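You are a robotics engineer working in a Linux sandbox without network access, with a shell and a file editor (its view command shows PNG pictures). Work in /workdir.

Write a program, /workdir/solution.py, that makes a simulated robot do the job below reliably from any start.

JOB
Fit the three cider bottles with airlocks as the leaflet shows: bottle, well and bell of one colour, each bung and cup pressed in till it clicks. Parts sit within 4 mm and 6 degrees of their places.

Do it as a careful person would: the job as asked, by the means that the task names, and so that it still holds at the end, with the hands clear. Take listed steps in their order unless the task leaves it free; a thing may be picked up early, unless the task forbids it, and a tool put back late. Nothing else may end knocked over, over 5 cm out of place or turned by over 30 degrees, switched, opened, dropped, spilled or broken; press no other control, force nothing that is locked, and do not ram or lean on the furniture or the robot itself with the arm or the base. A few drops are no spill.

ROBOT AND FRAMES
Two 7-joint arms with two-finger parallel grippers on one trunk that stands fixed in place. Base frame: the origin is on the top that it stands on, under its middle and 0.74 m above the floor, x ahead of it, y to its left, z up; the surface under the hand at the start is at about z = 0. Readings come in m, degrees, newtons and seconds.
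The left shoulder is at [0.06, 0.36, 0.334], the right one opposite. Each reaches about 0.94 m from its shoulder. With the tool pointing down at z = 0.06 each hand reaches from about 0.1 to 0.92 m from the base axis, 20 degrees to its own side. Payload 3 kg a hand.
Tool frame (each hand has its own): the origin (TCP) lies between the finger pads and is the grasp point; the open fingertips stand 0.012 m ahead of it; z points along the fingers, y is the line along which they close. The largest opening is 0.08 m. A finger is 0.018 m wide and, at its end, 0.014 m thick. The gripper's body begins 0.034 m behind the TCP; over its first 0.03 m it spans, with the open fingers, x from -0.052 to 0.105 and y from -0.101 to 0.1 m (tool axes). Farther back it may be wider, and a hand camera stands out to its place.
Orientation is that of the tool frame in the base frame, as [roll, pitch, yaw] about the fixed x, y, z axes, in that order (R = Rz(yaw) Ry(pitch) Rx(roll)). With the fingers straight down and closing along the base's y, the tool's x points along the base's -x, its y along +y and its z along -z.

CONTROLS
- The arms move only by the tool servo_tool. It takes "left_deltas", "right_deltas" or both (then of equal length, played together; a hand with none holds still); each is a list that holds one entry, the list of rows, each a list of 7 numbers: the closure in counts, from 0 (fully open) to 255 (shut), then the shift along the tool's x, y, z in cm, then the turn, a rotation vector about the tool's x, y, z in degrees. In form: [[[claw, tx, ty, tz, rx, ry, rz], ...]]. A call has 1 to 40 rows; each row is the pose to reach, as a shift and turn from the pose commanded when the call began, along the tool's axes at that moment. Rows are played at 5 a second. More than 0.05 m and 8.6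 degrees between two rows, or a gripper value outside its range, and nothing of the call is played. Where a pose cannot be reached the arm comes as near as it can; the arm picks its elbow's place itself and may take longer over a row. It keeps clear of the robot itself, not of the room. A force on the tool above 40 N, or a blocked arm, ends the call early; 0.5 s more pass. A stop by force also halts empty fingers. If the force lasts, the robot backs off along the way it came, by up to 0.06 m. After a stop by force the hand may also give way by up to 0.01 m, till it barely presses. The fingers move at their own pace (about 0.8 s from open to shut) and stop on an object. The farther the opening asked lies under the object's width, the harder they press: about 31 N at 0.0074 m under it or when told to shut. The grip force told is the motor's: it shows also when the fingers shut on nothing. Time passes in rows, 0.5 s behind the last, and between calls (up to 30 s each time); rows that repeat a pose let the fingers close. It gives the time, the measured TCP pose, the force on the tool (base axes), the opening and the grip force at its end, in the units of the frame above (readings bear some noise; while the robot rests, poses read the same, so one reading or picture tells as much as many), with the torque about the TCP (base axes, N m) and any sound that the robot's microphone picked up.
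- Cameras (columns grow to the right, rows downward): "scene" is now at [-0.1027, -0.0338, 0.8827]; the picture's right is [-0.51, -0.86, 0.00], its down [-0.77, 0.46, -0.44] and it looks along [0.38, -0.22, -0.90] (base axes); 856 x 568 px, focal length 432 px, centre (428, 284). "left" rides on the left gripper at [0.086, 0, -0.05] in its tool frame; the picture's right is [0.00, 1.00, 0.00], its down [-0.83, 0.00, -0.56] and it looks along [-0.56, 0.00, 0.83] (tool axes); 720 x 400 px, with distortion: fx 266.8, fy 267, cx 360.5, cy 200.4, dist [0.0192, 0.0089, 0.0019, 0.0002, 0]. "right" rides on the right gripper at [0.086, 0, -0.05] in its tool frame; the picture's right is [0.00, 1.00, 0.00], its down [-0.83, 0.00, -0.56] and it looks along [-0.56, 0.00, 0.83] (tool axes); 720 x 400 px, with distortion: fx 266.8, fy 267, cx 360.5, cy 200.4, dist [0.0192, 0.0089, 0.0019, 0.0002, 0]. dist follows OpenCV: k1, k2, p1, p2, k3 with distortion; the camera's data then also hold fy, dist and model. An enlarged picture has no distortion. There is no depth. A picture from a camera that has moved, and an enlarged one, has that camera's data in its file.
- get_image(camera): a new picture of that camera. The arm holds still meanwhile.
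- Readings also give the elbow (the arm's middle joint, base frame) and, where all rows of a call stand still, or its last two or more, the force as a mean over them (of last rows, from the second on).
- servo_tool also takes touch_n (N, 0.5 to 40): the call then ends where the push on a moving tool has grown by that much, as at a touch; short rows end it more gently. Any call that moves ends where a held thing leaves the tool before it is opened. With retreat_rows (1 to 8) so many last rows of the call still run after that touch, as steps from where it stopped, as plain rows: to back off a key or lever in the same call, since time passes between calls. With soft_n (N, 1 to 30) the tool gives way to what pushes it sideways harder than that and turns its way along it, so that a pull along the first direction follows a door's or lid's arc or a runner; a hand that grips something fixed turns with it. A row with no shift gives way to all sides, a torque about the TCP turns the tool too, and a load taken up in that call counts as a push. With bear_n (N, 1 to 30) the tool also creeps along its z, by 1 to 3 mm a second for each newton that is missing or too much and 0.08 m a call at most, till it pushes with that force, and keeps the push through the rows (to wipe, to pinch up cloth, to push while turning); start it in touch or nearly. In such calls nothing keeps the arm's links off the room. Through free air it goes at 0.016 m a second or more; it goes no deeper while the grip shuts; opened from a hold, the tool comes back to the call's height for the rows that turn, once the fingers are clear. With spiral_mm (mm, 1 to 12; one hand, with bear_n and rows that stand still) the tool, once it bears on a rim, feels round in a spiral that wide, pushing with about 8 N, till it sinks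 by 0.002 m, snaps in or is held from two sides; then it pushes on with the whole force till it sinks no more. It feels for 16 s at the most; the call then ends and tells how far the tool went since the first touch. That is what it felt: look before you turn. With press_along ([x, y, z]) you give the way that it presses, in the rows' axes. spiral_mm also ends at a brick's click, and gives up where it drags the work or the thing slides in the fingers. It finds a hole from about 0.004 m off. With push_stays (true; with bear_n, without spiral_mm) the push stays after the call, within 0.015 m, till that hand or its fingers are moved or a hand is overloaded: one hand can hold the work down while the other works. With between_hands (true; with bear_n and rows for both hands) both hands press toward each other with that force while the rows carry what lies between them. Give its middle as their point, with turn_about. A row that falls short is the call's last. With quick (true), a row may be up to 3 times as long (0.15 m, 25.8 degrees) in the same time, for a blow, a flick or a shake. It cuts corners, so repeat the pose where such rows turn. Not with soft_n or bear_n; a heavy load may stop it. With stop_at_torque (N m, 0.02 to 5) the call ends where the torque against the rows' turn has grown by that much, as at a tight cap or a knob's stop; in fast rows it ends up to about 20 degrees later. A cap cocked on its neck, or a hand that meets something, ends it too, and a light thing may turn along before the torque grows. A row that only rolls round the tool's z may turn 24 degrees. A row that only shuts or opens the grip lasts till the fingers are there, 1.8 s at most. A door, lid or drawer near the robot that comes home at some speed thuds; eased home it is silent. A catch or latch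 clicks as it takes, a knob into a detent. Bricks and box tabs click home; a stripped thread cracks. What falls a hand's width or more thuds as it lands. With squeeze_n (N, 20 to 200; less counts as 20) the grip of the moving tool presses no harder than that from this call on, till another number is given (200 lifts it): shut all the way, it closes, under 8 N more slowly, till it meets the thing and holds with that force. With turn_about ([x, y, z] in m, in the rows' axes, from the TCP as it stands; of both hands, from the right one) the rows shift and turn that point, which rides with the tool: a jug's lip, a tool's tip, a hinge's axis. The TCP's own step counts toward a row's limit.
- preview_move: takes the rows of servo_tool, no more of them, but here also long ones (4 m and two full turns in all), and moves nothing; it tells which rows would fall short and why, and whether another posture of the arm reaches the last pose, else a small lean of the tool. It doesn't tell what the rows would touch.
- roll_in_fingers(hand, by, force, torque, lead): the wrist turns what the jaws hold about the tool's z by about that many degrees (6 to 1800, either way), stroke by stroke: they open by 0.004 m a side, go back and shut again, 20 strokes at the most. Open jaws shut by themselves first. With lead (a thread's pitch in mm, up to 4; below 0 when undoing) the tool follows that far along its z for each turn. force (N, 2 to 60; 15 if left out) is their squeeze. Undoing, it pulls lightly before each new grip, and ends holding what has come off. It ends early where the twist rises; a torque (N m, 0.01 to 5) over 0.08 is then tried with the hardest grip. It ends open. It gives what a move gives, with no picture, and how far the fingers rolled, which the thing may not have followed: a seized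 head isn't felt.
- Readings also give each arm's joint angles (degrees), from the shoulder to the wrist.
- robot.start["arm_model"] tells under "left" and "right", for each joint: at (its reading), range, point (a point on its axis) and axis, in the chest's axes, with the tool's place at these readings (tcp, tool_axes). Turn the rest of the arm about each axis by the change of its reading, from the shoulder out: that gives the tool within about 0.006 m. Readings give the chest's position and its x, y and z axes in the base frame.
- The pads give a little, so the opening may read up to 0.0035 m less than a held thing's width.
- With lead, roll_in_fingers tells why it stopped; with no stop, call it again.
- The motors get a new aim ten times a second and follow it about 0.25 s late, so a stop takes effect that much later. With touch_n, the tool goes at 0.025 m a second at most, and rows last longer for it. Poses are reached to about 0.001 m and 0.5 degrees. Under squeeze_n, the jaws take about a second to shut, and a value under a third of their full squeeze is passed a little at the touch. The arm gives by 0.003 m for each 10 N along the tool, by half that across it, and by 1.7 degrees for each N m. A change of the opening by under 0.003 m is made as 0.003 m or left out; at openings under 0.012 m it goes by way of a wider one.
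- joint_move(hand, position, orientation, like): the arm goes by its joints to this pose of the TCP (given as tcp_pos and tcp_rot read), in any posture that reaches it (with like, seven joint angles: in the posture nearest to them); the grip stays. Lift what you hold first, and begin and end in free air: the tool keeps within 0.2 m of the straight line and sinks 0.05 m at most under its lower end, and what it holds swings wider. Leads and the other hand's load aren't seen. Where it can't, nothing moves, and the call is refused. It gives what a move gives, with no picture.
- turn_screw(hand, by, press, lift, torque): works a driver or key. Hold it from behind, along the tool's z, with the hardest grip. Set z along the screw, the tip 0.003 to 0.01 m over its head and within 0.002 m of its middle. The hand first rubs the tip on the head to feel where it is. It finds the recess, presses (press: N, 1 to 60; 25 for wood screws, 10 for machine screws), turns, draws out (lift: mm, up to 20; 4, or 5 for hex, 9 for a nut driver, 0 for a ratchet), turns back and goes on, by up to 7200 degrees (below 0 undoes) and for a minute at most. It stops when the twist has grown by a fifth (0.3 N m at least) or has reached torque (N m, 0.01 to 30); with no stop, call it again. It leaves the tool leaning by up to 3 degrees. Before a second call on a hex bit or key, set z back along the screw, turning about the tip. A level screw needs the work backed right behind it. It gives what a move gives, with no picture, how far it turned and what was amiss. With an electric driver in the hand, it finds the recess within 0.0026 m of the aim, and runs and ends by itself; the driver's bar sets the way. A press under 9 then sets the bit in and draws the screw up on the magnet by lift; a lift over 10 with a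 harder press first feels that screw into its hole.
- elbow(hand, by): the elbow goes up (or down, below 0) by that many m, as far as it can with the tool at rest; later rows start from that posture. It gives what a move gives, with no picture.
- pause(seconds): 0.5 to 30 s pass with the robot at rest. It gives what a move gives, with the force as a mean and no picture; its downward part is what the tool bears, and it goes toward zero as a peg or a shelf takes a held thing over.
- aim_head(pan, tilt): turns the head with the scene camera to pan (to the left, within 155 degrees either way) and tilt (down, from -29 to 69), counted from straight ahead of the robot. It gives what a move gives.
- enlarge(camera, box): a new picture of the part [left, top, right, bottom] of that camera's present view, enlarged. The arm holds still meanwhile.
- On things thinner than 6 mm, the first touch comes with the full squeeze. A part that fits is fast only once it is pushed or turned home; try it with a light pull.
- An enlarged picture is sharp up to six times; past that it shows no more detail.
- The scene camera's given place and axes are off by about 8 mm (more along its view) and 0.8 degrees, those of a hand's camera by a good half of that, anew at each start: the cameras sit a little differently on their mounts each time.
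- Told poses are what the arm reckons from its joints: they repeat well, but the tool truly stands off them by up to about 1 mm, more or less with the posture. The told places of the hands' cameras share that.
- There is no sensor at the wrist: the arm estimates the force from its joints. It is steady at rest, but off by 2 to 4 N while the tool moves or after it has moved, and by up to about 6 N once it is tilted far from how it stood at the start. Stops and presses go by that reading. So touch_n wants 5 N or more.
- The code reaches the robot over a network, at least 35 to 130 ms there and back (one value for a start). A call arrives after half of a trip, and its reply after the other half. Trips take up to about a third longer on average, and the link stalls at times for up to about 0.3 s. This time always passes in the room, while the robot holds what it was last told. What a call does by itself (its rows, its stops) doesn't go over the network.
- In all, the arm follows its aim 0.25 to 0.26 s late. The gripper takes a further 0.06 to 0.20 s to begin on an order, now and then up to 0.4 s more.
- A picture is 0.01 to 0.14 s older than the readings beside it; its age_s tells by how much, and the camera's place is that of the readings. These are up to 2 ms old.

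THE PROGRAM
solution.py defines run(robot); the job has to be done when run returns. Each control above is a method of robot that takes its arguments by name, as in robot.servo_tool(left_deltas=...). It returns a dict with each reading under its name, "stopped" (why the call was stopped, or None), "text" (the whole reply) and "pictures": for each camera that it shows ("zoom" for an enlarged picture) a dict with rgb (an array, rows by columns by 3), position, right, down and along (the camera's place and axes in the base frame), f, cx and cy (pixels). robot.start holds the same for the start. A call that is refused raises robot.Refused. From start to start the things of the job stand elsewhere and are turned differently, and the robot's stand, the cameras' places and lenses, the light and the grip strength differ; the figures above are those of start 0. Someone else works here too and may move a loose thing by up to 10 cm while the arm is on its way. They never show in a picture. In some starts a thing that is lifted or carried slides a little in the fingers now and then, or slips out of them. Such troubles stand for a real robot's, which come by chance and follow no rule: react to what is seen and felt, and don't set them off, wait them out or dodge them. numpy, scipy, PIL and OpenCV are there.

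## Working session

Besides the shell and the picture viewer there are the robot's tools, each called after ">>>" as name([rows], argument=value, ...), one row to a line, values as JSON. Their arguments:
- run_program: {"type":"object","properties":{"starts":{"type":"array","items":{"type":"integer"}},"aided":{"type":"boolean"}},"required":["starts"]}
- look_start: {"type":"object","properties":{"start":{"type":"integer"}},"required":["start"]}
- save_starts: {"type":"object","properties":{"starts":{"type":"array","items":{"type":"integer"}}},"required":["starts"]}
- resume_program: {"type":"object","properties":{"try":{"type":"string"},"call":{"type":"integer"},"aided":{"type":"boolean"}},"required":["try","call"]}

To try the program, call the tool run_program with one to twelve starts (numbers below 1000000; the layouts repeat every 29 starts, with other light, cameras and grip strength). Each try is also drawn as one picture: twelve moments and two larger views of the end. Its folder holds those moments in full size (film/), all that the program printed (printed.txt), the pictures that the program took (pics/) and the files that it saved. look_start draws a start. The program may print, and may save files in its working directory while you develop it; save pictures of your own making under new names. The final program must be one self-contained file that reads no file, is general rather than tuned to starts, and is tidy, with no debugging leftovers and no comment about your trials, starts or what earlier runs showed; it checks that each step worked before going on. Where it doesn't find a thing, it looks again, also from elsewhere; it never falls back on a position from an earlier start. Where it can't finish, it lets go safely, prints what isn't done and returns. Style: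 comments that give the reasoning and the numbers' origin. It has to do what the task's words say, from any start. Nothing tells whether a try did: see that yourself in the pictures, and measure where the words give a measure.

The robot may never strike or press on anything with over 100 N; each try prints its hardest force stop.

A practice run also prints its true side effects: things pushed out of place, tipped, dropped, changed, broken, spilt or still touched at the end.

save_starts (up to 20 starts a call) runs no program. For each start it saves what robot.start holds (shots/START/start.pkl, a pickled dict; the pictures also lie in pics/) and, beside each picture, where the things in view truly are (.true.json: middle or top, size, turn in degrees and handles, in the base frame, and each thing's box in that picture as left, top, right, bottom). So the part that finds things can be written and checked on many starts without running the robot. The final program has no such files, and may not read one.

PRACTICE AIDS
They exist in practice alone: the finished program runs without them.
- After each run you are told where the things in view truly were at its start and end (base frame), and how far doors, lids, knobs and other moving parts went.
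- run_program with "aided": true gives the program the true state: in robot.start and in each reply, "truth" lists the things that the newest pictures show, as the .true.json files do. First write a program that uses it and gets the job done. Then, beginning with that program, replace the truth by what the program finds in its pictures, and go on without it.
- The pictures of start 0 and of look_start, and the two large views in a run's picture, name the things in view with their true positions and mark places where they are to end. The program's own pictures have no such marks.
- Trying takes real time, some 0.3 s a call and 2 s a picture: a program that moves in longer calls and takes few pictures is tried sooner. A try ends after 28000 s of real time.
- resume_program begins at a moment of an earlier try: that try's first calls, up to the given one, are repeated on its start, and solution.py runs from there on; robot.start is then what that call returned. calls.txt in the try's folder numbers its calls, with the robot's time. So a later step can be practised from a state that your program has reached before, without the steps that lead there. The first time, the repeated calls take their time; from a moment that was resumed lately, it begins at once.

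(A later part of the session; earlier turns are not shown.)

```bash
cd /workdir && cat src/e_search.py
```

```text
# ---------------------------------------------------------------- finding things
def find_flat(kind, views, name, inside, outside, centre, half, yaws):
    """The leaflet or the board: tries a grid of places and turns for the one at which the pictures have
    the named colour at its points inside and not at those just outside, then fits the best few."""
    places, scores = grid(centre, half, 0.012), []
    probes = np.array([inside, outside])
    for yaw in yaws:
        points = places.reshape(-1, 1, 3) + probes.reshape(-1, 3) @ turn(UP, yaw).T
        seen = np.array([view.likeness(name, points) for view in views]).reshape(len(views), -1, 2, len(inside))
        contrast = np.clip(seen[:, :, 0] - seen[:, :, 1], -0.5, 0.5)
        scores.append(mean_seen(contrast).mean(-1).reshape(places.shape[:2]))
    found = []
    for spot in peaks(np.max(scores, 0), 4, 3, 0.05):
        yaw = yaws[np.argmax(np.array(scores)[(slice(None), *spot)])]
        found.append(fit(Thing(kind, pose(turn(UP, yaw), places[spot])), views, (0.01, 0.005, 0.0025, 0.0012), STANDING))
    return max(found, key=lambda f: f[1], default=(None, 0.0))


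def find_leaflet(views, rack):
    """By the white margin of its face, along the foot and up both sides."""
    (foot, _, top), half = SOLIDS["leaflet"][0][0].outline, SOLIDS["leaflet"][0][0].half
    inside = [(foot[0] + 0.008, y, 0.012) for y in np.linspace(-0.19, 0.19, 12)]
    outside = [(foot[0] - 0.014, y, 0) for _, y, _ in inside]
    for way, (x, z) in itertools.product((1, -1), np.linspace(foot, top, 8)[1:-1]):
        inside.append((x, way * (half - 0.012), z))
        outside.append((x, way * (half + 0.014), z))
    return find_flat("leaflet", views, "white", inside, outside, [0.58, rack.centre[1], 0], (0.16, 0.5),
                     np.arange(-40, 41, 5))


def find_board(views, rack):
    """By the colour of its wood along its rim. It is square, so its sockets tell which way round it lies."""
    inside, outside = (np.concatenate([np.array([(x, y, BOARD_TOP) for y in np.linspace(-0.09, 0.09, 6)]) @ turn(UP, a).T
                                       for a in range(0, 360, 90)]) for x in (0.103, 0.128))
    board, support = find_flat("board", views, "board", inside, outside, [0.33, rack.centre[1], 0], (0.2, 0.58),
                               np.arange(-42, 43, 6))
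    if board is None:
        return None, 0.0
    return max((fit(board.moved(board.T @ pose(turn(UP, a), np.zeros(3))), views, (0.0012,), STANDING)
                for a in range(0, 360, 90)), key=lambda f: f[1])


def disc(radius):
    return cv2.getStructuringElement(cv2.MORPH_ELLIPSE, (2 * round(radius) + 1,) * 2)


CELL = 0.002  # of the grids on which colours are compared with shapes


def paint(view, name, points, hiders):
    """View.likeness on a grid, with the wooden things left unhidden. The cups are of clear plastic: they count
    by how much lighter they are than the ground, which is what is left once all narrower than 50 mm is
    rubbed out. Off the wood only the table counts as ground, or a strip of it would pass for a cup."""
    upright = [thing for thing in hiders if thing.kind not in ("rack", "board")]
    if name != "white":
        return view.likeness(name, points, upright)
    above = []
    for covers in (hiders, upright):
        values = view.likeness(name, points, covers)
        ground = cv2.erode(cv2.medianBlur(np.nan_to_num(values, nan=9), 5), disc(0.025 / CELL))
        above.append(values - cv2.dilate(np.where(ground < 9, ground, -9), disc(0.025 / CELL)))
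    return ramp(np.where(np.isnan(above[0]), above[1], above[0]), 0.05, 0.2) * (1 - view.likeness("vivid", points))


def paint_of(kind, colour):
    return colour or {"bung": "bung", "cup": "white"}[kind]


def label_at(colour, views, places):
    """How well a bottle at each of the places (n, 3) accounts for its colour: on the side of its label that
    faces the camera, and neither beside nor below that. A slanted view shows more of it, and counts more."""
    on = [(0.029 * math.cos(a), 0.029 * math.sin(a), z) for a in np.linspace(-1.2, 1.2, 7) for z in (0.055, 0.093)]
    off = [(0, y, z) for y in (-0.038, 0.038) for z in (0.055, 0.093)] + [(0.029, y, 0.02) for y in (-0.01, 0.01)]
    total, weights = 0.0, 0.1
    for view in views:
        x = unit((view.eye - places) * [1, 1, 0])
        points = (places * [1, 1, 0])[:, None] + np.array(on + off) @ np.stack([x, np.cross(UP, x), 0 * x + UP], 1)
        seen = view.likeness("yellow label" if colour == "yellow" else colour, points).T
        weight = np.minimum((unit(view.eye - places) * x).sum(1), 0.5) * np.isfinite(seen[:len(on)]).mean(0)
        total, weights = total + weight * (mean_seen(seen[:len(on)]) - mean_seen(seen[len(on):])), weights + weight
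    return total / weights


def spots(kind, colour, views, centre, half, hiders, count):
    """Places at which the views agree on a blob of the part's colour, at one of the heights it may have."""
    if kind == "bottle":
        points = grid([*centre[:2], 0.084], half, 0.006)
        score = label_at(colour, views, points.reshape(-1, 3)).reshape(points.shape[:2])
        return [points[spot] for spot in peaks(score, 6, count, 0.1)]
    heights = (0.02, 0.038, 0.054) if kind == "bell" else (0.02, 0.036)
    scores = []
    for z in heights:
        points = grid([*centre[:2], z], half, CELL)
        seen = np.array([paint(view, paint_of(kind, colour), points, hiders) for view in views])
        sight = np.minimum(np.isfinite(seen).sum(0) / min(2, len(views)), 1)
        blob = (np.exp(mean_seen(np.log(seen + 0.1))) - 0.1) * sight
        near, far = (cv2.GaussianBlur(blob, (0, 0), r / CELL) / (cv2.GaussianBlur(sight, (0, 0), r / CELL) + 0.1)
                     for r in (0.009, 0.028))
        scores.append(near - 0.8 * far)
    return [np.r_[points[spot][:2], heights[np.argmax([score[spot] for score in scores])]]
            for spot in peaks(np.max(scores, 0), (0.024 if kind == "bung" else 0.036) / CELL, count, 0.05)]


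def ring_of(tilt, count):
    return [turn(UP, 360 * k / count) @ turn([0, 1, 0], tilt) @ UP for k in range(count)]


# Directions that a part's axis may have, some 20 degrees apart.
AXES = np.array([axis for tilt, count in ((0, 1), (30, 9), (50, 14), (68, 18), (90, 18), (110, 18), (130, 14),
                                           (155, 7), (180, 1)) for axis in ring_of(tilt, count)])
TURNS = np.array([pointing(axis) for axis in AXES])
SKINS = {kind: SOLIDS[kind][0][0].skin(0.0022) for kind in ("bottle", "bung", "cup", "bell")}


def silhouette_scores(part, turns, centres, views, hiders):
    """How much more of its colour the views show within the part's silhouette than round it (at best 1),
    for each of the turns (n, 3, 3) with its middle at each of the centres (n, m, 3)."""
    spot, size, stray = centres.mean((0, 1)), 24, 16 if centres.shape[1] > 1 else 0
    skins = (SKINS[part.kind] - part.middle) @ np.swapaxes(turns, 1, 2)
    each, total = np.arange(len(turns))[:, None], np.zeros(centres.shape[:2])
    for view in views:
        # All is drawn on a plane through the spot, square to the line of sight.
        R, distance = pointing(unit(spot - view.eye)), np.linalg.norm(spot - view.eye)

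        def cells(offsets):
            p = offsets @ R
            return np.rint(p[..., :2] * distance / (distance + p[..., 2:]) / CELL).astype(int)

        seen = paint(view, paint_of(part.kind, part.colour), spot + grid(np.zeros(3), 40 * CELL, CELL) @ R.T, hiders)
        seen = np.nan_to_num(seen, nan=0.35)[40 - size - stray:41 + size + stray, 40 - size - stray:41 + size + stray]
        uv = np.clip(cells(skins) + size, 3, 2 * size - 3)
        inside = np.zeros((len(turns), 2 * size + 1, 2 * size + 1), np.uint8)
        inside[each, uv[..., 1], uv[..., 0]] = 1
        inside = cv2.morphologyEx(inside.reshape(-1, 2 * size + 1), cv2.MORPH_CLOSE, disc(1))
        band = cv2.dilate(inside, disc(3)) - inside
        inside, band = (mask.reshape(len(turns), -1).astype(np.float32) for mask in (inside, band))
        kernels = inside / inside.sum(1, keepdims=True) - band / band.sum(1, keepdims=True)
        windows = np.lib.stride_tricks.sliding_window_view(seen, (2 * size + 1,) * 2)
        scores = (kernels @ windows.reshape(-1, kernels.shape[1]).T).reshape(len(turns), *windows.shape[:2])
        uv = np.clip(cells(centres - spot) + stray, 0, 2 * stray)
        total += scores[each, uv[..., 1], uv[..., 0]] / len(views)
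    return total


def guesses(part, views, spot, hiders):
    """The few likeliest ways in which the part may lie near the spot, from its silhouette in every direction."""
    # It lies on the table, on the board or rack, or leans with one end on them.
    heights = np.array([0, 0.008, 0.016]) - ((SKINS[part.kind] - part.middle) @ TURNS[:, 2].T).min(0)[:, None]
    centres = grid(spot * [1, 1, 0], 0.016, CELL).reshape(-1, 3) + heights[..., None, None] * UP
    centres = centres.reshape(len(AXES), -1, 3)
    scores, out = silhouette_scores(part, TURNS, centres, views, hiders), []
    for k in np.argsort(-scores.max(1)):
        likely = scores[k].max() > max(0.15, scores.max() - 0.15)
        if likely and len(out) < 4 and all(angle_between(AXES[k], other.axis) > 35 for other in out):
            out.append(part.moved(pose(TURNS[k], centres[k, scores[k].argmax()] - TURNS[k] @ part.middle)))
    return out


def best_views(views, point, radius, count):
    """The sharpest views of the point, each from a direction of its own."""
    corners = point + radius * np.array([(0, 0, 0), (1, 0, 0), (-1, 0, 0), (0, 1, 0), (0, -1, 0)])
    chosen = []
    for view in sorted(views, key=lambda v: v.pixel(point)):
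        if view.shows(corners).sum() >= 4 and all(angle_between(view.eye - point, v.eye - point) > 4 for v in chosen):
            chosen.append(view)
    return chosen[:count]


# The tilts at which a part lies still on flat ground.
RESTS = {"bottle": (0,), "bung": (0, 65, 90, 180), "bell": (0, 77, 128, 180), "cup": (90, 180)}


def tilted(part, tilt):
    """The part turned about its middle till its axis has that tilt from the vertical."""
    hinge = np.cross(UP, part.axis + [1e-6, 0, 0])
    R = turn(hinge, tilt - angle_between(UP, part.axis))
    return part.moved(pose(R, part.centre - R @ part.centre) @ part.T)


def lowest(part):
    return apply(part.T, SKINS[part.kind])[:, 2].min()


# The tilts from which a part may be set down: upright if the hand can, else such that it comes to lie on its side.
SET_DOWN = {"bottle": [(0,)], "bung": [(0,), (90, 110)], "bell": [(0,), (77, 92)], "cup": [(90,)]}


def rest_goal(part, spot, tilts):
    """The goal of setting the part down at the spot with one of the tilts, facing any way."""
    poses = []
    for tilt, yaw in itertools.product(tilts, range(0, 360, 20)):
        for flip in (0, 180) if tilt else (0,):
            R = turn(UP, yaw) @ turn([0, 1, 0], tilt) @ turn(UP, flip)
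            T = pose(R, spot - R @ part.middle)
            poses.append(shifted(T, (spot[2] + 0.0005 - lowest(part.moved(T))) * UP))
    return Goal(np.array(poses), 0.07, None)


def refine(part, views):
    """Fits a part freely, and again as it would rest on the table or the wood. The pictures tell height and
    tilt less well than that, so the second fit is taken unless they clearly speak against it."""
    free, support = fit(part, views, (0.002, 0.0012, 0.0007), (0.005, 0.005, 0.005, 15, 15, 15))
    tilt = angle_between(UP, free.axis)
    rest = tilted(free, min(RESTS[part.kind], key=lambda t: abs(t - tilt)))
    drop = min((ground - lowest(rest) for ground in (0, BOARD_TOP)), key=abs)
    if angle_between(rest.axis, free.axis) < 22:
        rest, rest_support = fit(rest.moved(shifted(rest.T, drop * UP)), views, (0.002, 0.0012, 0.0007),
                                 (0.005, 0.005, 0.0003, 0.2, 0.2, 15))
        if rest_support > 0.95 * support:
            return rest, max(support, rest_support)
    return free, support


def identify(kind, colour, views, spot, hiders, known=None):
    """The part as it most likely lies at the spot, and how well the views bear that out (0 to 1).
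    known is how it lay when last seen."""
    views, best = best_views(views, spot, 0.03, 4), (None, 0.0)
    part = Thing(kind, pose(np.eye(3), spot * [1, 1, 0]), colour)
    if views and kind == "bottle":
        part, support = fit(part, views, (0.008, 0.004, 0.002, 0.001, 0.0007), STANDING)
        best = part, support * np.clip(4 * label_at(colour, views, part.centre[None])[0], 0, 1)
    elif views:
        for guess in guesses(part, views, spot, hiders) + ([known] if known else []):
            part, support = refine(guess, views)
            match = silhouette_scores(part, part.T[None, :3, :3], part.centre[None, None], views, hiders)[0, 0]
            best = max(best, (part, support * max(match, 0) ** 0.5), key=lambda found: found[1])
    return best


def clash(a, b):
    """Whether two parts claim the same room."""
    cores = [apply(p.T, np.outer(np.linspace(0.3, 0.85, 5) * p.size[2], UP)) for p in (a, b)]
    return cdist(*cores).min() < 0.3 * (a.size[0] + b.size[0])


PARTS = [(kind, colour) for kind in ("bottle", "bell") for colour in COLOURS] + [("bung", None), ("cup", None)] * 3
# Scores that count as a find: about midway between what a part gets and what its look-alikes do.
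SURE = {"bottle": 0.47, "bell": 0.3, "bung": 0.3, "cup": 0.2}


# The share of a held part's lines that a good fit finds; the glass and the clear plastic show fewer.
HELD = {"bottle": 0.5, "bell": 0.5, "bung": 0.5, "cup": 0.35}


class Table:
    """What is known of the things on the table."""

    def __init__(self, rack, colours, leaflet, board):
        self.rack, self.colours, self.fixed = rack, colours, [rack, leaflet, board, *FEET.values()]
        self.loose = []
        self.seated = {}  # by kind and by the colour of the well

    @property
    def leaflet(self):
        return self.fixed[1]

    @property
    def parts(self):
        return self.loose + list(self.seated.values())

    def missing(self):
        names = list(PARTS)
        for part in self.parts:
            names.remove((part.kind, part.colour))
        return names

    def hiders(self, but=None):
        return self.fixed + [part for part in self.parts if part.kind == "bottle" and part is not but]

    def search(self, views, centre, half):
        """Looks in the views for the missing parts, within half (along x and y) of the centre."""
        wide = [view for view in views if view.f < 1.1 * FOCAL]
        for kind, colour in dict.fromkeys(self.missing()):
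            count = 4 if kind == "bell" else 10
            found = [identify(kind, colour, views, spot, self.hiders())
                     for spot in spots(kind, colour, wide, centre, half, self.hiders(), count)]
            for part, score in sorted(found, key=lambda f: -f[1]):
                if score > SURE[kind] and (kind, colour) in self.missing() and not any(clash(part, p) for p in self.parts):
                    self.loose.append(part)

    def well(self, colour):
        """The middle of that well's floor."""
        return apply(self.rack.T, [0, (self.colours.index(colour) - 1) * WELL_PITCH, RACK_TOP])

    def seat(self, kind, colour):
        """The pose that a part of that kind has to take at the well of that colour, and the part under it."""
        if kind == "bottle":
            return pose(np.eye(3), self.well(colour)), None
        under = ORDER[ORDER.index(kind) - 1]
        base = self.seated.get((under, colour)) or Thing(under, self.seat(under, colour)[0])
        return base.T @ pose(np.eye(3), (base.size[2] - DEPTHS[kind]) * UP), base

    def reseat(self, kind, colour, views, others=()):
        """Measures a seated part. Returns how far it is off its seat, by how many degrees it leans from it,
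        and how well the views bear that out."""
        others = [*others, self.rack, *(p for name, p in self.seated.items() if name != (kind, colour))]
        part, support = fit(self.seated[kind, colour], views, (0.0015, 0.001, 0.0005),
                            (0.0015, 0.0015, 0.0003, 0.3, 0.3, 1) if kind == "bottle" else (0.0015, 0.0015, 0.0015, 1, 1, 1), others)
        if support > 0.25:
            self.seated[kind, colour] = part
        T = self.seat(kind, colour)[0]
        return part.centre - part.moved(T).centre, angle_between(part.axis, T[:3, 2]), support

    def goal(self, kind, colour):
        T, base = self.seat(kind, colour)
        return Goal(spun(T, 15), DEPTHS[kind] + HOVER, base)

    def foreseen(self, part, T):
        """The table as it will be once the steps before the part's are done, with the part at the pose T."""
        table, step = copy.copy(self), ORDER.index(part.kind)
        table.loose = [p for p in self.loose if p is not part and ORDER.index(p.kind) >= step] + [part.moved(T)]
        table.seated = {(kind, colour): Thing(kind, self.seat(kind, colour)[0])
                        for kind in ORDER[:step] for colour in COLOURS} | self.seated
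        return table

    def free_spots(self, part):
        """Places to set a part down, the best first: roomy now and once the bottles are in, and near the rack.
        The bounds keep them within the stretch of table that the parts are laid out on."""
        points = grid([0.32, self.rack.centre[1], 0.03], (0.16, 0.54), 0.01)
        flat, room = points.reshape(-1, 3), []
        for thing in self.fixed + self.parts + [Thing("bottle", self.seat("bottle", c)[0]) for c in COLOURS]:
            if thing is not part:
                room.append(thing.distance(flat) / (0.13 if thing.size[2] > 0.1 else 0.075))
        room = np.min(room + [POST.distance(flat) / 0.13], 0).reshape(points.shape[:2])
        score = np.minimum(room, 1) - 0.6 * np.linalg.norm(points - self.rack.centre, axis=-1) - 9 * (room < 0.55)
        return [points[spot] * [1, 1, 0] for spot in peaks(score, 8, 6, -1)]
```

```bash
cd /workdir && cat src/f_robot.py src/dev_rec.py tmp/rec.py tmp/t21.py
```

```text
# ---------------------------------------------------------------- one arm
class Trouble(Exception):
    """A step did not go as planned."""


# The hand camera in tool axes (right, down, along; place), its picture's size and focal length.
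CAMERA = pose(np.array([[0, 1, 0], unit([-0.83, 0, -0.56]), unit([-0.56, 0, 0.83])]).T, [0.086, 0, -0.05])
WIDTH, HEIGHT, FOCAL = 720, 400, 267
FULL_OPEN = 0.08


def euler(R):
    """Roll, pitch and yaw in degrees, in a form that holds with the pitch at 90 degrees too."""
    yaw = math.atan2(R[1, 0], R[0, 0])
    R = turn(UP, -math.degrees(yaw)) @ R
    return [math.degrees(a) for a in (math.atan2(-R[1, 2], R[1, 1]), math.atan2(-R[2, 0], R[0, 0]), yaw)]


def heard_click(text):
    return any(line.startswith("heard") and ("snap" in line or "click" in line) for line in text.splitlines())


class Arm:
    def __init__(self, robot, side, readings):
        self.robot, self.side, self.readings = robot, side, readings
        self.claw = 0
        self.load = None  # the part in the fingers, with its pose in tool axes
        self.mount = np.eye(4)  # how the camera truly stands off its told pose
        self.grey = np.ones(3, np.float32)  # the tint that grey has in its pictures

    def read(self, name):
        return np.array(self.readings[f"{self.side}_{name}"], float)

    @property
    def T(self):
        return pose(Rotation.from_euler("xyz", self.read("tcp_rot"), degrees=True).as_matrix(), self.read("tcp_pos"))

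    @property
    def q(self):
        return self.read("joint angles")

    @property
    def opening(self):
        return float(self.read("gripper_width"))

    @property
    def force(self):
        return self.read("contact_force")

    @property
    def hand(self):
        return hand_balls(self.opening, self.load)

    def call(self, control, **arguments):
        reply = getattr(self.robot, control)(**arguments)
        self.readings.update(reply)
        if self.load and self.opening < 0.006:
            part, self.load = self.load.moved(self.T @ self.load.T), None
            raise Trouble(f"the {part} has slipped from the fingers", part.centre)
        return reply

    def rows(self, T, step):
        """servo_tool's rows for a straight line to the pose T; 7 degrees a row is within its limit."""
        D = np.linalg.inv(self.T) @ T
        shift, twist = D[:3, 3], Rotation.from_matrix(D[:3, :3]).as_rotvec(degrees=True)
        count = min(40, 1 + int(max(np.linalg.norm(shift) / step, np.linalg.norm(twist) / 7)))
        rows = [[self.claw] + (np.r_[shift * 100, twist] * (i + 1) / count).tolist() for i in range(count)]
        return {f"{self.side}_deltas": [rows]}

    def glide(self, T, step=0.025, **options):
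        return self.call("servo_tool", **self.rows(T, step), **options)

    def creep(self, T, touch=None):
        """A straight move among things: it must be in reach, and must not meet anything."""
        if "every row is in reach" not in self.robot.preview_move(**self.rows(T, 0.02))["text"]:
            raise Trouble(f"the {self.side} arm cannot move straight on")
        reply = self.glide(T, 0.005, touch_n=touch) if touch else self.glide(T, 0.015)
        if np.linalg.norm(self.T[:3, 3] - T[:3, 3]) > 0.003:
            raise Trouble(f"the {self.side} hand was held up: {reply['stopped']}")

    def stay(self, **options):
        return self.call("servo_tool", **{f"{self.side}_deltas": [[[self.claw] + [0] * 6] * 2]}, **options)

    def grip(self, opening):
        self.claw = int(round(255 * (1 - min(opening, FULL_OPEN) / FULL_OPEN)))
        return self.call("servo_tool", **{f"{self.side}_deltas": [[[self.claw] + [0] * 6]]})

    def swing(self, goal):
        """Moves the joints in a straight line to the goal. joint_move keeps to the posture asked only
        over short ways, hence the steps of at most 18 degrees and 0.12 m."""
        start, done, stride = self.q, 0.0, 1.0
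        way = frames(self.side, np.linspace(start, goal, 12))[:, 6, :3, 3]
        length = max(travel(start, goal) / 18, np.linalg.norm(np.diff(way, axis=0), axis=1).sum() / 0.12, 0.01)
        while done < 1:
            ahead = done + (1 - done) / math.ceil((1 - done) * length / stride)
            q = start + ahead * (goal - start)
            T = frames(self.side, q)[6]
            try:
                reply = self.call("joint_move", hand=self.side, position=T[:3, 3].tolist(),
                                  orientation=euler(T[:3, :3]), like=q.tolist())
            except self.robot.Refused as refusal:
                stride /= 2
                if stride < 0.2:
                    raise Trouble(f"the {self.side} arm refuses a move: {refusal}")
                continue
            elbows = frames(self.side, [q, self.q])[:, 3, :3, 3]
            if reply["stopped"] or np.linalg.norm(elbows[0] - elbows[1]) > 0.08:
                raise Trouble(f"the {self.side} arm did not arrive as planned")
            done = ahead + 1e-9

    def picture(self, box):
        """The part of the hand camera's view in the box; enlarged pictures are free of distortion."""
        reply = self.robot.enlarge(camera=self.side, box=[float(v) for v in box])
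        return reply["pictures"]["zoom"]

    def box_round(self, point, radius):
        """The box, of the picture's own shape, that holds a sphere."""
        x, y, z = apply(np.linalg.inv(self.T @ CAMERA), point)
        z = max(z, 0.03)
        half = np.clip(FOCAL * radius * math.hypot(y, z) / z ** 2, HEIGHT / 12, HEIGHT / 2)
        half = np.array([half * WIDTH / HEIGHT, half])
        middle = np.clip([WIDTH / 2 + FOCAL * x / z, HEIGHT / 2 + FOCAL * y / z], half, [WIDTH, HEIGHT] - half)
        return np.r_[middle - half, middle + half]


def looking(eye, target, rolls):
    """Tool poses that show the target from the eye, in the middle of the part of the picture that the
    fingers leave free (10 degrees above its centre). At roll 0 the picture's down is away from the robot."""
    along = unit(np.subtract(target, eye))
    right = unit(np.cross([1.0, 0, 0], along))
    R = np.stack([right, np.cross(along, right), along], 1)
    return np.array([pose(R @ turn(UP, roll) @ turn([1, 0, 0], -10), eye) for roll in rolls]) @ np.linalg.inv(CAMERA)


import pickle, time
np.set_printoptions(precision=4, suppress=True, linewidth=170)
class Recorder:
    def __init__(s, robot):
        s.r = robot; s.Refused = robot.Refused; s.start = robot.start; s.f = open('log.pkl', 'wb'); s.n = 0
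        s.dump(('start', {}, robot.start))
    def dump(s, e):
        name, k, r = e
        if isinstance(r, dict):
            r = dict(r); r['pictures'] = {c: {a: b for a, b in p.items() if a != 'rgb'} for c, p in r.get('pictures', {}).items()}
        pickle.dump((name, k, r), s.f); s.f.flush()
    def __getattr__(s, name):
        def f(**k):
            s.n += 1
            try: r = getattr(s.r, name)(**k)
            except s.Refused as e:
                s.dump((name, k, str(e))); print(f'[{s.n}] REFUSED', name, e); raise
            s.dump((name, k, r)); s.last = r
            ex = [l for l in r['text'].split('\n') if l and not l.startswith(('left_', 'right_', 'chest', 'head', 't:', 'left joints', 'right joints'))]
            if ex and name not in ('enlarge', 'get_image'): print(f'[{s.n}]', name, ex)
            return r
        return f
import pickle,glob,cv2,numpy as np
def load(run,rgb=True):
    L=[]; f=open(run+'/log.pkl','rb')
    while True:
        try: L.append(pickle.load(f))
        except Exception: break
    if rgb:
        import os
        files=sorted(glob.glob(run+'/pics/*.png'),key=lambda f:int(os.path.basename(f).split('_')[0]))[3:]
        for n,(name,k,r) in enumerate(L):
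            if isinstance(r,dict):
                for c,p in r['pictures'].items():
                    fn=f'{run}/pics/000_{c}.png' if n==0 else files.pop(0) if files else ''
                    p['file']=fn; im=cv2.imread(fn) if fn else None
                    p['rgb']=None if im is None else np.ascontiguousarray(im[:,:,::-1])
    return L
def views_of(L,K):
    R=dict(L[0][2]); arms={s:K.Arm(None,s,R) for s in K.SIDES}; V=[]
    for n,(name,k,r) in enumerate(L):
        if not isinstance(r,dict): continue
        if name=='enlarge':
            a=arms[k['camera']]
            v=K.View(r['pictures']['zoom'],a,np.concatenate([K.body_balls(b.side,b.q,b.hand) for b in arms.values()])); v.n=n; v.truth=r.get('truth'); v.box=k['box']; v.tool=a.T; V.append(v)
        elif name!='get_image': R.update(r)
    return arms,V

def draw(K,view,things,scale=1.0,crop=None,col=(0,255,255),hide=True):
    im=np.ascontiguousarray((np.clip(view.rgb,0,1)*255).astype(np.uint8)[:,:,::-1]); o=np.zeros(2)
    if crop is not None:
        c,r=crop; uv=view.project(np.array([c]))[0]; h=r/view.pixel(c); o=uv-h; scale=scale/(2*h)
        im=cv2.warpAffine(im,np.array([[scale,0,-o[0]*scale],[0,scale,-o[1]*scale]]),(int(2*h*scale+.5),)*2,flags=cv2.INTER_CUBIC)
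    elif scale!=1: im=cv2.resize(im,None,fx=scale,fy=scale,interpolation=cv2.INTER_CUBIC); o=-np.ones(2)*(scale-1)/2/scale
    for t in things:
        c=K.Contour(t,view)
        if not len(c.points): continue
        for p in (view.project(K.apply(t.T,c.points))-o)*scale:
            cv2.circle(im,(int(p[0]*8),int(p[1]*8)),8,col,-1,cv2.LINE_AA,3)
    return im
RUNS=['016_start116','018_start117','017_start118','017_start119','018_start120','016_start121','018_start122','018_start124','018_start126','018_start128','018_start132','018_start139','018_start140','018_start142','018_start143','018_start144']
def truths(L):
    T={}
    for n,k,r in L:
        if isinstance(r,dict):
            for t in r.get('truth') or []:
                T[(t['name'],tuple(np.round(t.get('middle',t.get('centre',[0])),2)))]=t
    return list(T.values())
def calibrated(run,K):
    import os,pickle
    L=load('/workdir/runs/'+run); arms,V=views_of(L,K); fn=f'/workdir/tmp/cal_{run}.pkl'
    for a in arms.values(): a.grey=K.grey_of([v for v in V if v.arm is a][0])
    if os.path.exists(fn):
        T,m=pickle.load(open(fn,'rb')); rack=K.Thing('rack',T)
        for s in arms: arms[s].mount=m[s]
    else:
        rack,cols=K.find_wells(V[0],[0.3,0],(0.25,0.6)); rack,used=K.calibrate(rack,V)
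        pickle.dump((rack.T,{s:a.mount for s,a in arms.items()}),open(fn,'wb'))
    return L,arms,V,rack
import sys,time,pickle; sys.path.insert(0,'/workdir/tmp')
import kin as K, numpy as np, rec
def slant(h): return round(np.degrees(np.arctan2(h.T[0,2],-h.T[2,2])))
def height(h): return round(1000*K.apply(np.linalg.inv(h.T),K.PAD*K.UP)[2])
class J(K.Job):
    def __init__(s,t): s.table=t; s.failed={x:[] for x in K.SIDES}; s.passed=set(); s.line=''; s.active=type('A',(),{'side':'right'})
    def transfer(s,m,colour=None):
        t=s.table; t.loose.remove(m.part); p=m.part.moved(m.place.T@m.place.hold.T); s.active.side=m.side
        s.line+=f" {m.part.kind[:3]}{'' if colour else '>ASIDE(t%d>%d)'%(K.angle_between(m.part.axis,K.UP),K.angle_between(p.axis,K.UP))}:{m.side[0]}{m.cost:.1f}({slant(m.pick.hold)},{height(m.pick.hold)})"
        if colour: t.seated[p.kind,colour]=p
        else: t.loose.append(p)
for run in rec.RUNS[int(sys.argv[1]):int(sys.argv[2])]:
    P=[K.Thing(*a) for a in pickle.load(open(f'/workdir/tmp/things_{run}.pkl','rb'))]
    t=K.Table(P[0],('red','yellow','green'),P[1],P[2]); t.loose=P[3:]; t0=time.time(); j=J(t); n=0
    try:
        for kind in K.ORDER:
            while any(p.kind==kind for p in t.loose) and n<22: j.step(kind); n+=1
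            for c in K.COLOURS: t.seated.setdefault((kind,c),K.Thing(kind,t.seat(kind,c)[0]))
    except K.Trouble as e: j.line+=f' !!{e} '+str([(np.round(p.centre,3).tolist(),round(K.angle_between(p.axis,K.UP))) for p in t.loose if p.kind==kind])
    print(run[-3:],'%.0fs'%(time.time()-t0),j.line,flush=True)
```

```bash
cd /workdir && cat src/g_job.py
```

```text
# ---------------------------------------------------------------- the job
# Where things may stand while they are not yet seen: bottles anywhere, the leaflet at the far side.
SOLIDS["unseen"] = [at(Prism([(0, 0), (800, 0), (800, 270), (500, 270), (420, 170), (0, 170)], 2400))]
UNSEEN = Thing("unseen", np.eye(4))
WHOLE = (0, 0, WIDTH, HEIGHT)
TOUCH = 8  # N: clear of the 2 to 6 N by which the arm's estimate is off
PRESS = 33  # N: more than the 25 N that a push fit may need, less than the 40 N at which the robot stops
AWKWARD = 7.0  # a move that costs more than this is made in two, by way of a free spot, if that can be done


class Job:
    def __init__(self, robot):
        readings = dict(robot.start)
        self.robot, self.table = robot, None
        self.arms = {side: Arm(robot, side, readings) for side in SIDES}
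        self.failed = {side: [] for side in SIDES}
        self.active = self.arms["left"]

    # ------------------------------------------------------------ moving about
    def other(self, arm):
        return self.arms[SIDES[1 - SIDES.index(arm.side)]]

    def scope(self, arm):
        other, table = self.other(arm), self.table
        things = table.fixed + table.parts if table else list(FEET.values())
        if not table or any(kind == "bottle" for kind, _ in table.missing()) and not arm.load:
            things = things + [UNSEEN]
        return Scope(arm.side, things, Balls(body_balls(other.side, other.q, other.hand)), self.failed[arm.side])

    def scopes(self, table):
        """For planning: each arm's scope with the other one parked."""
        return [Scope(side, table.fixed + table.parts, Balls(body_balls(other, PARKED, hand_balls(FULL_OPEN))),
                      self.failed[side], 0.3 * (side != self.active.side)) for side, other in (SIDES, SIDES[::-1])]

    def go(self, arm, q):
        """Takes the arm to the posture, round the obstacles, with a bottle kept upright."""
        upright = arm.load.axis if arm.load and arm.load.kind == "bottle" else None
        route = self.scope(arm).route(arm.q, q, arm.hand, upright)
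        if route is None:
            raise Trouble(f"no way is found for the {arm.side} arm")
        for posture in route:
            arm.swing(posture)

    def use(self, arm):
        """Parks the other arm, so that this one has the table to itself."""
        if travel(self.other(arm).q, PARKED) > 15:
            self.go(self.other(arm), PARKED)
        self.active = arm

    # ------------------------------------------------------------ looking
    def look(self, arm, box=WHOLE):
        body = np.concatenate([body_balls(a.side, a.q, hand_balls(a.opening)) for a in self.arms.values()])
        return View(arm.picture(box), arm, body)

    def aim_camera(self, arm, eye, target, roll=0, spread=30):
        """Brings the arm's camera to the eye, turned within spread of the roll. Tells whether it could."""
        self.use(arm)
        rolls, scope = roll + np.arange(-spread, spread + 1, 15), self.scope(arm)
        T = looking(eye, target, rolls)
        index, cost, (q,) = scope.reach(T)
        cost = cost + abs(rolls[index] - roll) / spread + travel(q, arm.q) / 150
        cost = cost + shortfall(scope.hand_gap(T, arm.hand)[index], 0.02, 0.04)
        if not np.isfinite(cost).any():
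            return False
        self.go(arm, q[np.argmin(cost)])
        return True

    def overlook(self, target, eye):
        """Views of the stretch of table round the target, by whichever arm can bring its camera to the eye."""
        for arm in sorted(self.arms.values(), key=lambda a: abs(BASE[a.side][1] - eye[1]) - 0.3 * (a is self.active)):
            if self.aim_camera(arm, eye, target, spread=90):
                return [self.look(arm), self.look(arm, arm.box_round(target, 0.12))]
        return []

    def survey(self):
        """Finds the rack, sets both cameras by it, and finds everything else."""
        left, right = self.arms.values()
        found = None
        for y in (0.05, 0.3, -0.2):
            if not found and self.aim_camera(left, [0.3, y, 0.58], [0.28, y, 0]):
                views = [self.look(left)]
                left.grey = right.grey = grey_of(views[0])
                found = find_wells(views[0], [0.3, y], (0.25, 0.6))
        if not found:
            raise Trouble("the rack is not to be seen")
        rack, colours = found
        middle = rack.centre
        # From 0.58 m up, two stands for each arm cover the table. Two more, turned a quarter either way above
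        # the rack, tell a camera's shift on its mount from its turn.
        for arm, way in ((left, 1), (right, -1)):
            first = len(views)
            for x, y in ((0.24, middle[1] + 0.38 * way), (0.36, middle[1] + 0.13 * way)):
                if self.aim_camera(arm, [x, y, 0.58], [0.28, y, 0]):
                    views += [self.look(arm, box) for box in (WHOLE, (180, 0, 540, 200), (180, 100, 540, 300))]
                    arm.grey = grey_of(views[first])
            for roll in (-75, 75):
                if self.aim_camera(arm, middle + turn(UP, -roll) @ [0.06, 0, 0.34], middle, roll, 45):
                    views.append(self.look(arm, arm.box_round(middle, 0.17)))
        rack = calibrate(rack, views)
        flats = []
        for find in (find_leaflet, find_board):
            for x, y in ((0.2, 0.0), (0.4, -0.3), (0.4, 0.3), (None, None)):
                thing, support = find([view for view in views if view.f < 1.1 * FOCAL], rack)
                if support > 0.42:
                    flats.append(fit(thing, views, (0.0012, 0.0007), STANDING)[0])
                    break
                if x is None:
                    raise Trouble("the leaflet or the board is not to be seen")
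                views += self.overlook(middle + [0.1, y, 0], np.array([x, middle[1] + y, 0.6]))
        self.table = Table(rack, colours, *flats)
        self.table.search(views, [0.3, middle[1]], (0.32, 0.64))

    def hunt(self, near=None):
        """Looks for missing parts until they are found: near the given place first, then along the foot of the
        leaflet, which hides pale cups from the survey, then over the whole table, from two sides each time."""
        table = self.table
        places = [] if near is None else [near * [1, 1, 0]]
        places += [apply(table.leaflet.T, [-0.12, y, 0]) for y in (0.1, -0.1)]
        places += [np.array([x, table.rack.centre[1] + y, 0]) for y in (-0.2, -0.5, 0.1, 0.4) for x in (0.4, 0.17)]
        for place in places:
            views = []
            for offset in ([0.05, 0.07, 0.42], [0.02, -0.07, 0.46]):
                if table.missing():
                    views += self.overlook(place, place + offset)
                    table.search(views, place, (0.2, 0.3))

    def relocate(self, part, views):
        """Finds the part anew in close views, and puts what lies right beside it in its true place."""
        table = self.table
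        found, score = identify(part.kind, part.colour, views, part.centre, table.hiders(part), part)
        table.loose.remove(part)
        if score < SURE[part.kind] or any(clash(found, other) for other in table.parts):
            raise Trouble(f"the {part} is no longer where it was", part.centre)
        for things in (table.loose, table.fixed):
            for k, thing in enumerate(things):
                if thing.kind not in ("rack", "foot") and thing.distance(found.centre[None])[0] < 0.06:
                    leeway = (0.002, 0.002, 0.0002, 0.1, 0.1, 0.5 if things is table.fixed else 4)
                    seen, support = fit(thing, views, (0.0015, 0.0007), leeway, [found])
                    things[k] = seen if support > 0.4 else thing
        table.loose.append(found)
        return found

    def held(self, arm, view):
        """Measures how the part sits in the fingers. The pads keep its axis midway between them, but it may
        have slid, or turned about the line between them."""
        T, best = arm.T, (None, 0.0)
        for degrees, slid in itertools.product((0, 20, -20, 45, -45), (0, -0.007, 0.007)):
            change = np.r_[slid * arm.load.axis, 0, math.radians(degrees), 0]
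            guess = arm.load.moved(T @ nudged(arm.load.T, change, PAD * UP))
            found = fit(guess, [view], (0.002, 0.001, 0.0005), (0.003, 0.0004, 0.003, 0.7, 8, 0.7), axes=T[:3, :3])
            best = max(best, found, key=lambda f: f[1] - 0.03 * (f is found and best[0] is not None))
            if best[1] > HELD[arm.load.kind]:
                break
        arm.load = arm.load.moved(np.linalg.inv(T) @ best[0].T)

    # ------------------------------------------------------------ picking and placing
    def pick(self, arm, part, stance):
        """Closes in on the part, looking at it from three distances, since it may be moved meanwhile."""
        self.use(arm)
        arm.grip(stance.opening)
        self.go(arm, stance.back)
        T, views = stance.T, []
        try:
            for back, radius in ((BACK, 0.08), (0.035, 0.05), (0.0, 0.045)):
                if views:
                    arm.creep(shifted(T, -back * T[:3, 2]), TOUCH if back == 0 else None)
                views = views[-1:] + [self.look(arm, arm.box_round(part.centre, radius + part.size[2] / 4))]
                before, part = part, self.relocate(part, views[-1:])
                if len(views) > 1 and np.linalg.norm(part.centre - before.centre) < 0.006:
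                    part = self.relocate(part, views)
                T, opening = self.reaim(arm, part, stance.hold, T, 0.004 if back == 0 else 0.02)
                if back and abs(opening - arm.opening) > 0.004:
                    arm.grip(opening)
            if np.linalg.norm(T[:3, 3] - arm.T[:3, 3]) > 0.0015:
                arm.creep(T, TOUCH)
            arm.grip(0)
            # Rubber gives by a quarter of its width, and the pads by 3.5 mm.
            if not 0.7 * stance.hold.width - 0.0035 < arm.opening < stance.hold.width + 0.004:
                arm.grip(opening)
                raise Trouble(f"the fingers did not close on the {part} as they should")
        except Trouble:
            arm.glide(shifted(arm.T, (stance.T[:3, 3] - BACK * stance.T[:3, 2]) - arm.T[:3, 3]))
            raise
        self.table.loose.remove(part)
        arm.load = part.moved(np.linalg.inv(arm.T) @ part.T)
        arm.load = arm.load.moved(centred(arm.load.T))
        arm.glide(shifted(arm.T, LIFT[part.kind] * UP), 0.015)

    def reaim(self, arm, part, hold, T, allowed):
        """The grasp, and its opening, that is most like the tool pose T now that the part is seen better."""
        poses, cost, opening = picking(self.scope(arm).without(part), hold, part, 2)
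        turns = np.degrees(Rotation.from_matrix(T[:3, :3].T @ poses[:, :3, :3]).magnitude())
        k = np.argmin(cost + turns / 6)
        if np.linalg.norm(poses[k, :3, 3] - T[:3, 3]) > allowed or turns[k] > 20 or np.isinf(cost[k]):
            raise Trouble(f"the {part} lies otherwise than planned for")
        return poses[k], opening[k]

    def carry(self, arm, goal):
        """Takes the held part to above the goal, in the stance that suits the way it now sits in the fingers."""
        self.held(arm, self.look(arm, arm.box_round(apply(arm.T, arm.load.centre), 0.5 * arm.load.size[2] + 0.01)))
        scope, hold = self.scope(arm), Hold(arm.load.T, arm.opening + 0.002, 0)
        options = stances(scope, hold, *placing(scope, hold, goal), goal.rise)
        if not options:
            raise Trouble(f"the {arm.load} cannot be put there as it is held")
        stance = min(options, key=lambda option: option.cost + travel(option.above, arm.q) / 250)
        self.go(arm, stance.above)
        return stance

    def let_go(self, arm, opening):
        """Opens, and backs the hand off along its fingers. Returns the part as it was left."""
        part, arm.load = arm.load.moved(arm.T @ arm.load.T), None
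        arm.grip(opening)
        arm.glide(shifted(arm.T, -BACK * arm.T[:3, 2]), 0.015)
        return part

    def set_down(self, arm, goal):
        stance = self.carry(arm, goal)
        arm.creep(shifted(stance.T, 0.012 * UP))
        arm.glide(shifted(stance.T, -0.0005 * UP), 0.003, touch_n=TOUCH)
        part = self.let_go(arm, stance.opening + 0.006)
        self.table.loose.append(part)
        self.relocate(part, [self.look(arm, arm.box_round(part.centre, 0.08))])

    def seat(self, arm, colour):
        """Fits the held part at the well of that colour."""
        table, kind = self.table, arm.load.kind
        stance = self.carry(arm, table.goal(kind, colour))
        depth = DEPTHS[kind]
        # Part and base are measured in one picture, so that most of the camera's error drops out.
        for clear in (0.012, 0.003):
            middle = apply(arm.T @ arm.load.T, 0.3 * arm.load.size[2] * UP)
            view = self.look(arm, arm.box_round(middle, 0.5 * arm.load.size[2] + 0.035))
            self.held(arm, view)
            base = table.seat(kind, colour)[1]
            if base:
                table.reseat(base.kind, colour, [view], [arm.load.moved(arm.T @ arm.load.T)])
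            T = aligned(arm.T, arm.load.T, table.seat(kind, colour)[0])
            arm.creep(shifted(T, (depth + clear) * UP), TOUCH if clear < 0.01 else None)
        clicked = self.insert(arm, T, kind)
        table.seated[kind, colour] = self.let_go(arm, max(stance.opening, stance.hold.width + 0.012))
        self.check(arm, kind, colour, clicked)

    def insert(self, arm, T, kind):
        """Lowers the held part to the tool pose T and, if it is a push fit, presses it. Tells if it clicked."""
        push_fit = kind in ("bung", "cup")
        text = arm.glide(shifted(T, -0.001 * UP), 0.003, touch_n=TOUCH)["text"]
        if arm.T[2, 3] - T[2, 3] > DEPTHS[kind] - 0.003:
            # It stands on the rim: the robot feels round for the hole.
            down = (arm.T[:3, :3].T @ -UP).tolist()
            text += "\n" + arm.stay(bear_n=10, spiral_mm=5, press_along=down)["text"]
            if arm.T[2, 3] - T[2, 3] > DEPTHS[kind] - 0.003:
                raise Trouble(f"the {arm.load} does not find its hole")
            T = shifted(T, (arm.T[:3, 3] - T[:3, 3]) * [1, 1, 0])
            text += "\n" + arm.glide(shifted(T, -0.001 * UP), 0.003, touch_n=TOUCH)["text"]
        # The arm gives by 3 mm for 10 N, so the aim goes that much deeper, step by step, till the click.
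        for beyond in (0.002, 0.004, 0.006, 0.008) if push_fit else ():
            if not heard_click(text) and arm.force[2] < PRESS - 6:
                text += "\n" + arm.glide(shifted(T, -beyond * UP), 0.003)["text"]
        if arm.force[2] > 4:
            arm.glide(shifted(arm.T, 0.0003 * UP))
        return heard_click(text) or not push_fit

    def check(self, arm, kind, colour, clicked):
        """Makes sure by eye that the part sits as it should, and presses it home if it has not clicked."""
        table = self.table
        part = table.seated[kind, colour]
        off, lean, support = table.reseat(kind, colour, [self.look(arm, arm.box_round(part.centre, part.radius + 0.02))])
        print(kind, colour, "clicked", clicked, "off", off * 1000, "lean", lean, "support", support)

    def transfer(self, move, colour=None):
        arm = self.arms[move.side]
        try:
            self.pick(arm, move.part, move.pick)
        except Trouble:
            self.failed[arm.side].append(move.pick.T)
            raise
        if colour:
            self.seat(arm, colour)
        else:
            self.set_down(arm, move.goal)

    # ------------------------------------------------------------ deciding what to do next
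    def direct_move(self, table, part, colours, bound=np.inf):
        """The best move of the part to its seat at one of those wells, and that well's colour."""
        best = None, None
        for colour in colours:
            move = part.colour in (None, colour) and best_move(self.scopes(table), part, table.goal(part.kind, colour), bound)
            if move:
                best, bound = (move, colour), move.cost
        return best

    def prospect(self, part, T):
        """What it will cost to seat the part from the pose T when its turn comes."""
        table = self.table.foreseen(part, T)
        colours = [c for c in COLOURS if (part.kind, c) not in table.seated and part.colour in (None, c)]
        move, _ = self.direct_move(table, table.loose[-1], colours[-1:], 2 * AWKWARD)
        return move.cost if move else np.inf

    def move_aside(self, part):
        """The best move of the part to a free spot, from which it can be seated well; and both costs summed."""
        best, bound = None, np.inf
        for spot in self.table.free_spots(part):
            for tilts in SET_DOWN[part.kind]:
                move = best_move(self.scopes(self.table), part, rest_goal(part, spot, tilts), bound - 1.5)
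                if move:
                    cost = move.cost + min(self.prospect(part, move.place.T @ move.place.hold.T), 3 * AWKWARD)
                    if cost < bound:
                        best, bound = move, cost
            if best and bound < best.cost + 3:
                break
        return best, bound

    def clear_rack(self):
        """Moves aside what lies in a well or would be walled in by the bottles. Tells whether there was any."""
        table = self.table
        for part in [p for p in table.loose if p.kind != "bottle"]:
            bottles = [Thing("bottle", table.seat("bottle", c)[0]) for c in COLOURS if ("bottle", c) not in table.seated]
            room = min(bottle.distance(apply(part.T, SKINS[part.kind])).min() for bottle in bottles)
            key = (part.kind, *np.round(part.centre, 2))
            if room < 0.13 and key not in self.passed:
                later = np.inf if room < 0.006 else self.prospect(part, part.T)
                move, cost = self.move_aside(part) if later > AWKWARD - 2 else (None, np.inf)
                if move and (cost - move.cost < later - 2):
                    self.transfer(move)
                    return True
                self.passed.add(key)
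        return False

    def step(self, kind):
        """Seats one more part of that kind, or makes a move toward that."""
        table = self.table
        if kind == "bottle" and self.clear_rack():
            return
        parts = [p for p in table.loose if p.kind == kind]
        colours = [c for c in COLOURS if (kind, c) not in table.seated]
        # A cup is held from the side, and the middle bottle is best reached while its neighbours are bare.
        if kind == "cup" and table.colours[1] in colours:
            colours = [table.colours[1]]
        best = None, None
        for part in parts:
            found = self.direct_move(table, part, colours, best[0].cost if best[0] else np.inf)
            best = found if found[0] else best
        if best[0] and best[0].cost < AWKWARD:
            return self.transfer(*best)
        move, cost = min((self.move_aside(part) for part in parts), key=lambda found: found[1])
        if best[0] and not (move and cost < best[0].cost + 2):
            return self.transfer(*best)
        # What cannot be taken at all is hemmed in: its nearest neighbours go first.
        others = [p for p in table.loose if p.kind not in (kind, "bottle")]
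        for other in sorted(others, key=lambda o: min(o.distance(p.centre[None])[0] for p in parts))[:2]:
            move = move or self.move_aside(other)[0]
        if not move:
            raise Trouble(f"no way is found to take a {kind}")
        self.transfer(move)

    def run(self):
        self.passed = set()
        self.survey()
        near, troubles = None, 0
        for kind in ORDER:
            while any((kind, colour) not in self.table.seated for colour in COLOURS):
                try:
                    self.hunt(near)
                    self.step(kind)
                except Trouble as trouble:
                    print("TROUBLE", trouble.args[0])
                    near, troubles = trouble.args[1] if trouble.args[1:] else None, troubles + 1
                    if troubles > 6 or any(a.load for a in self.arms.values()):
                        raise
        self.use(self.other(self.active))
```

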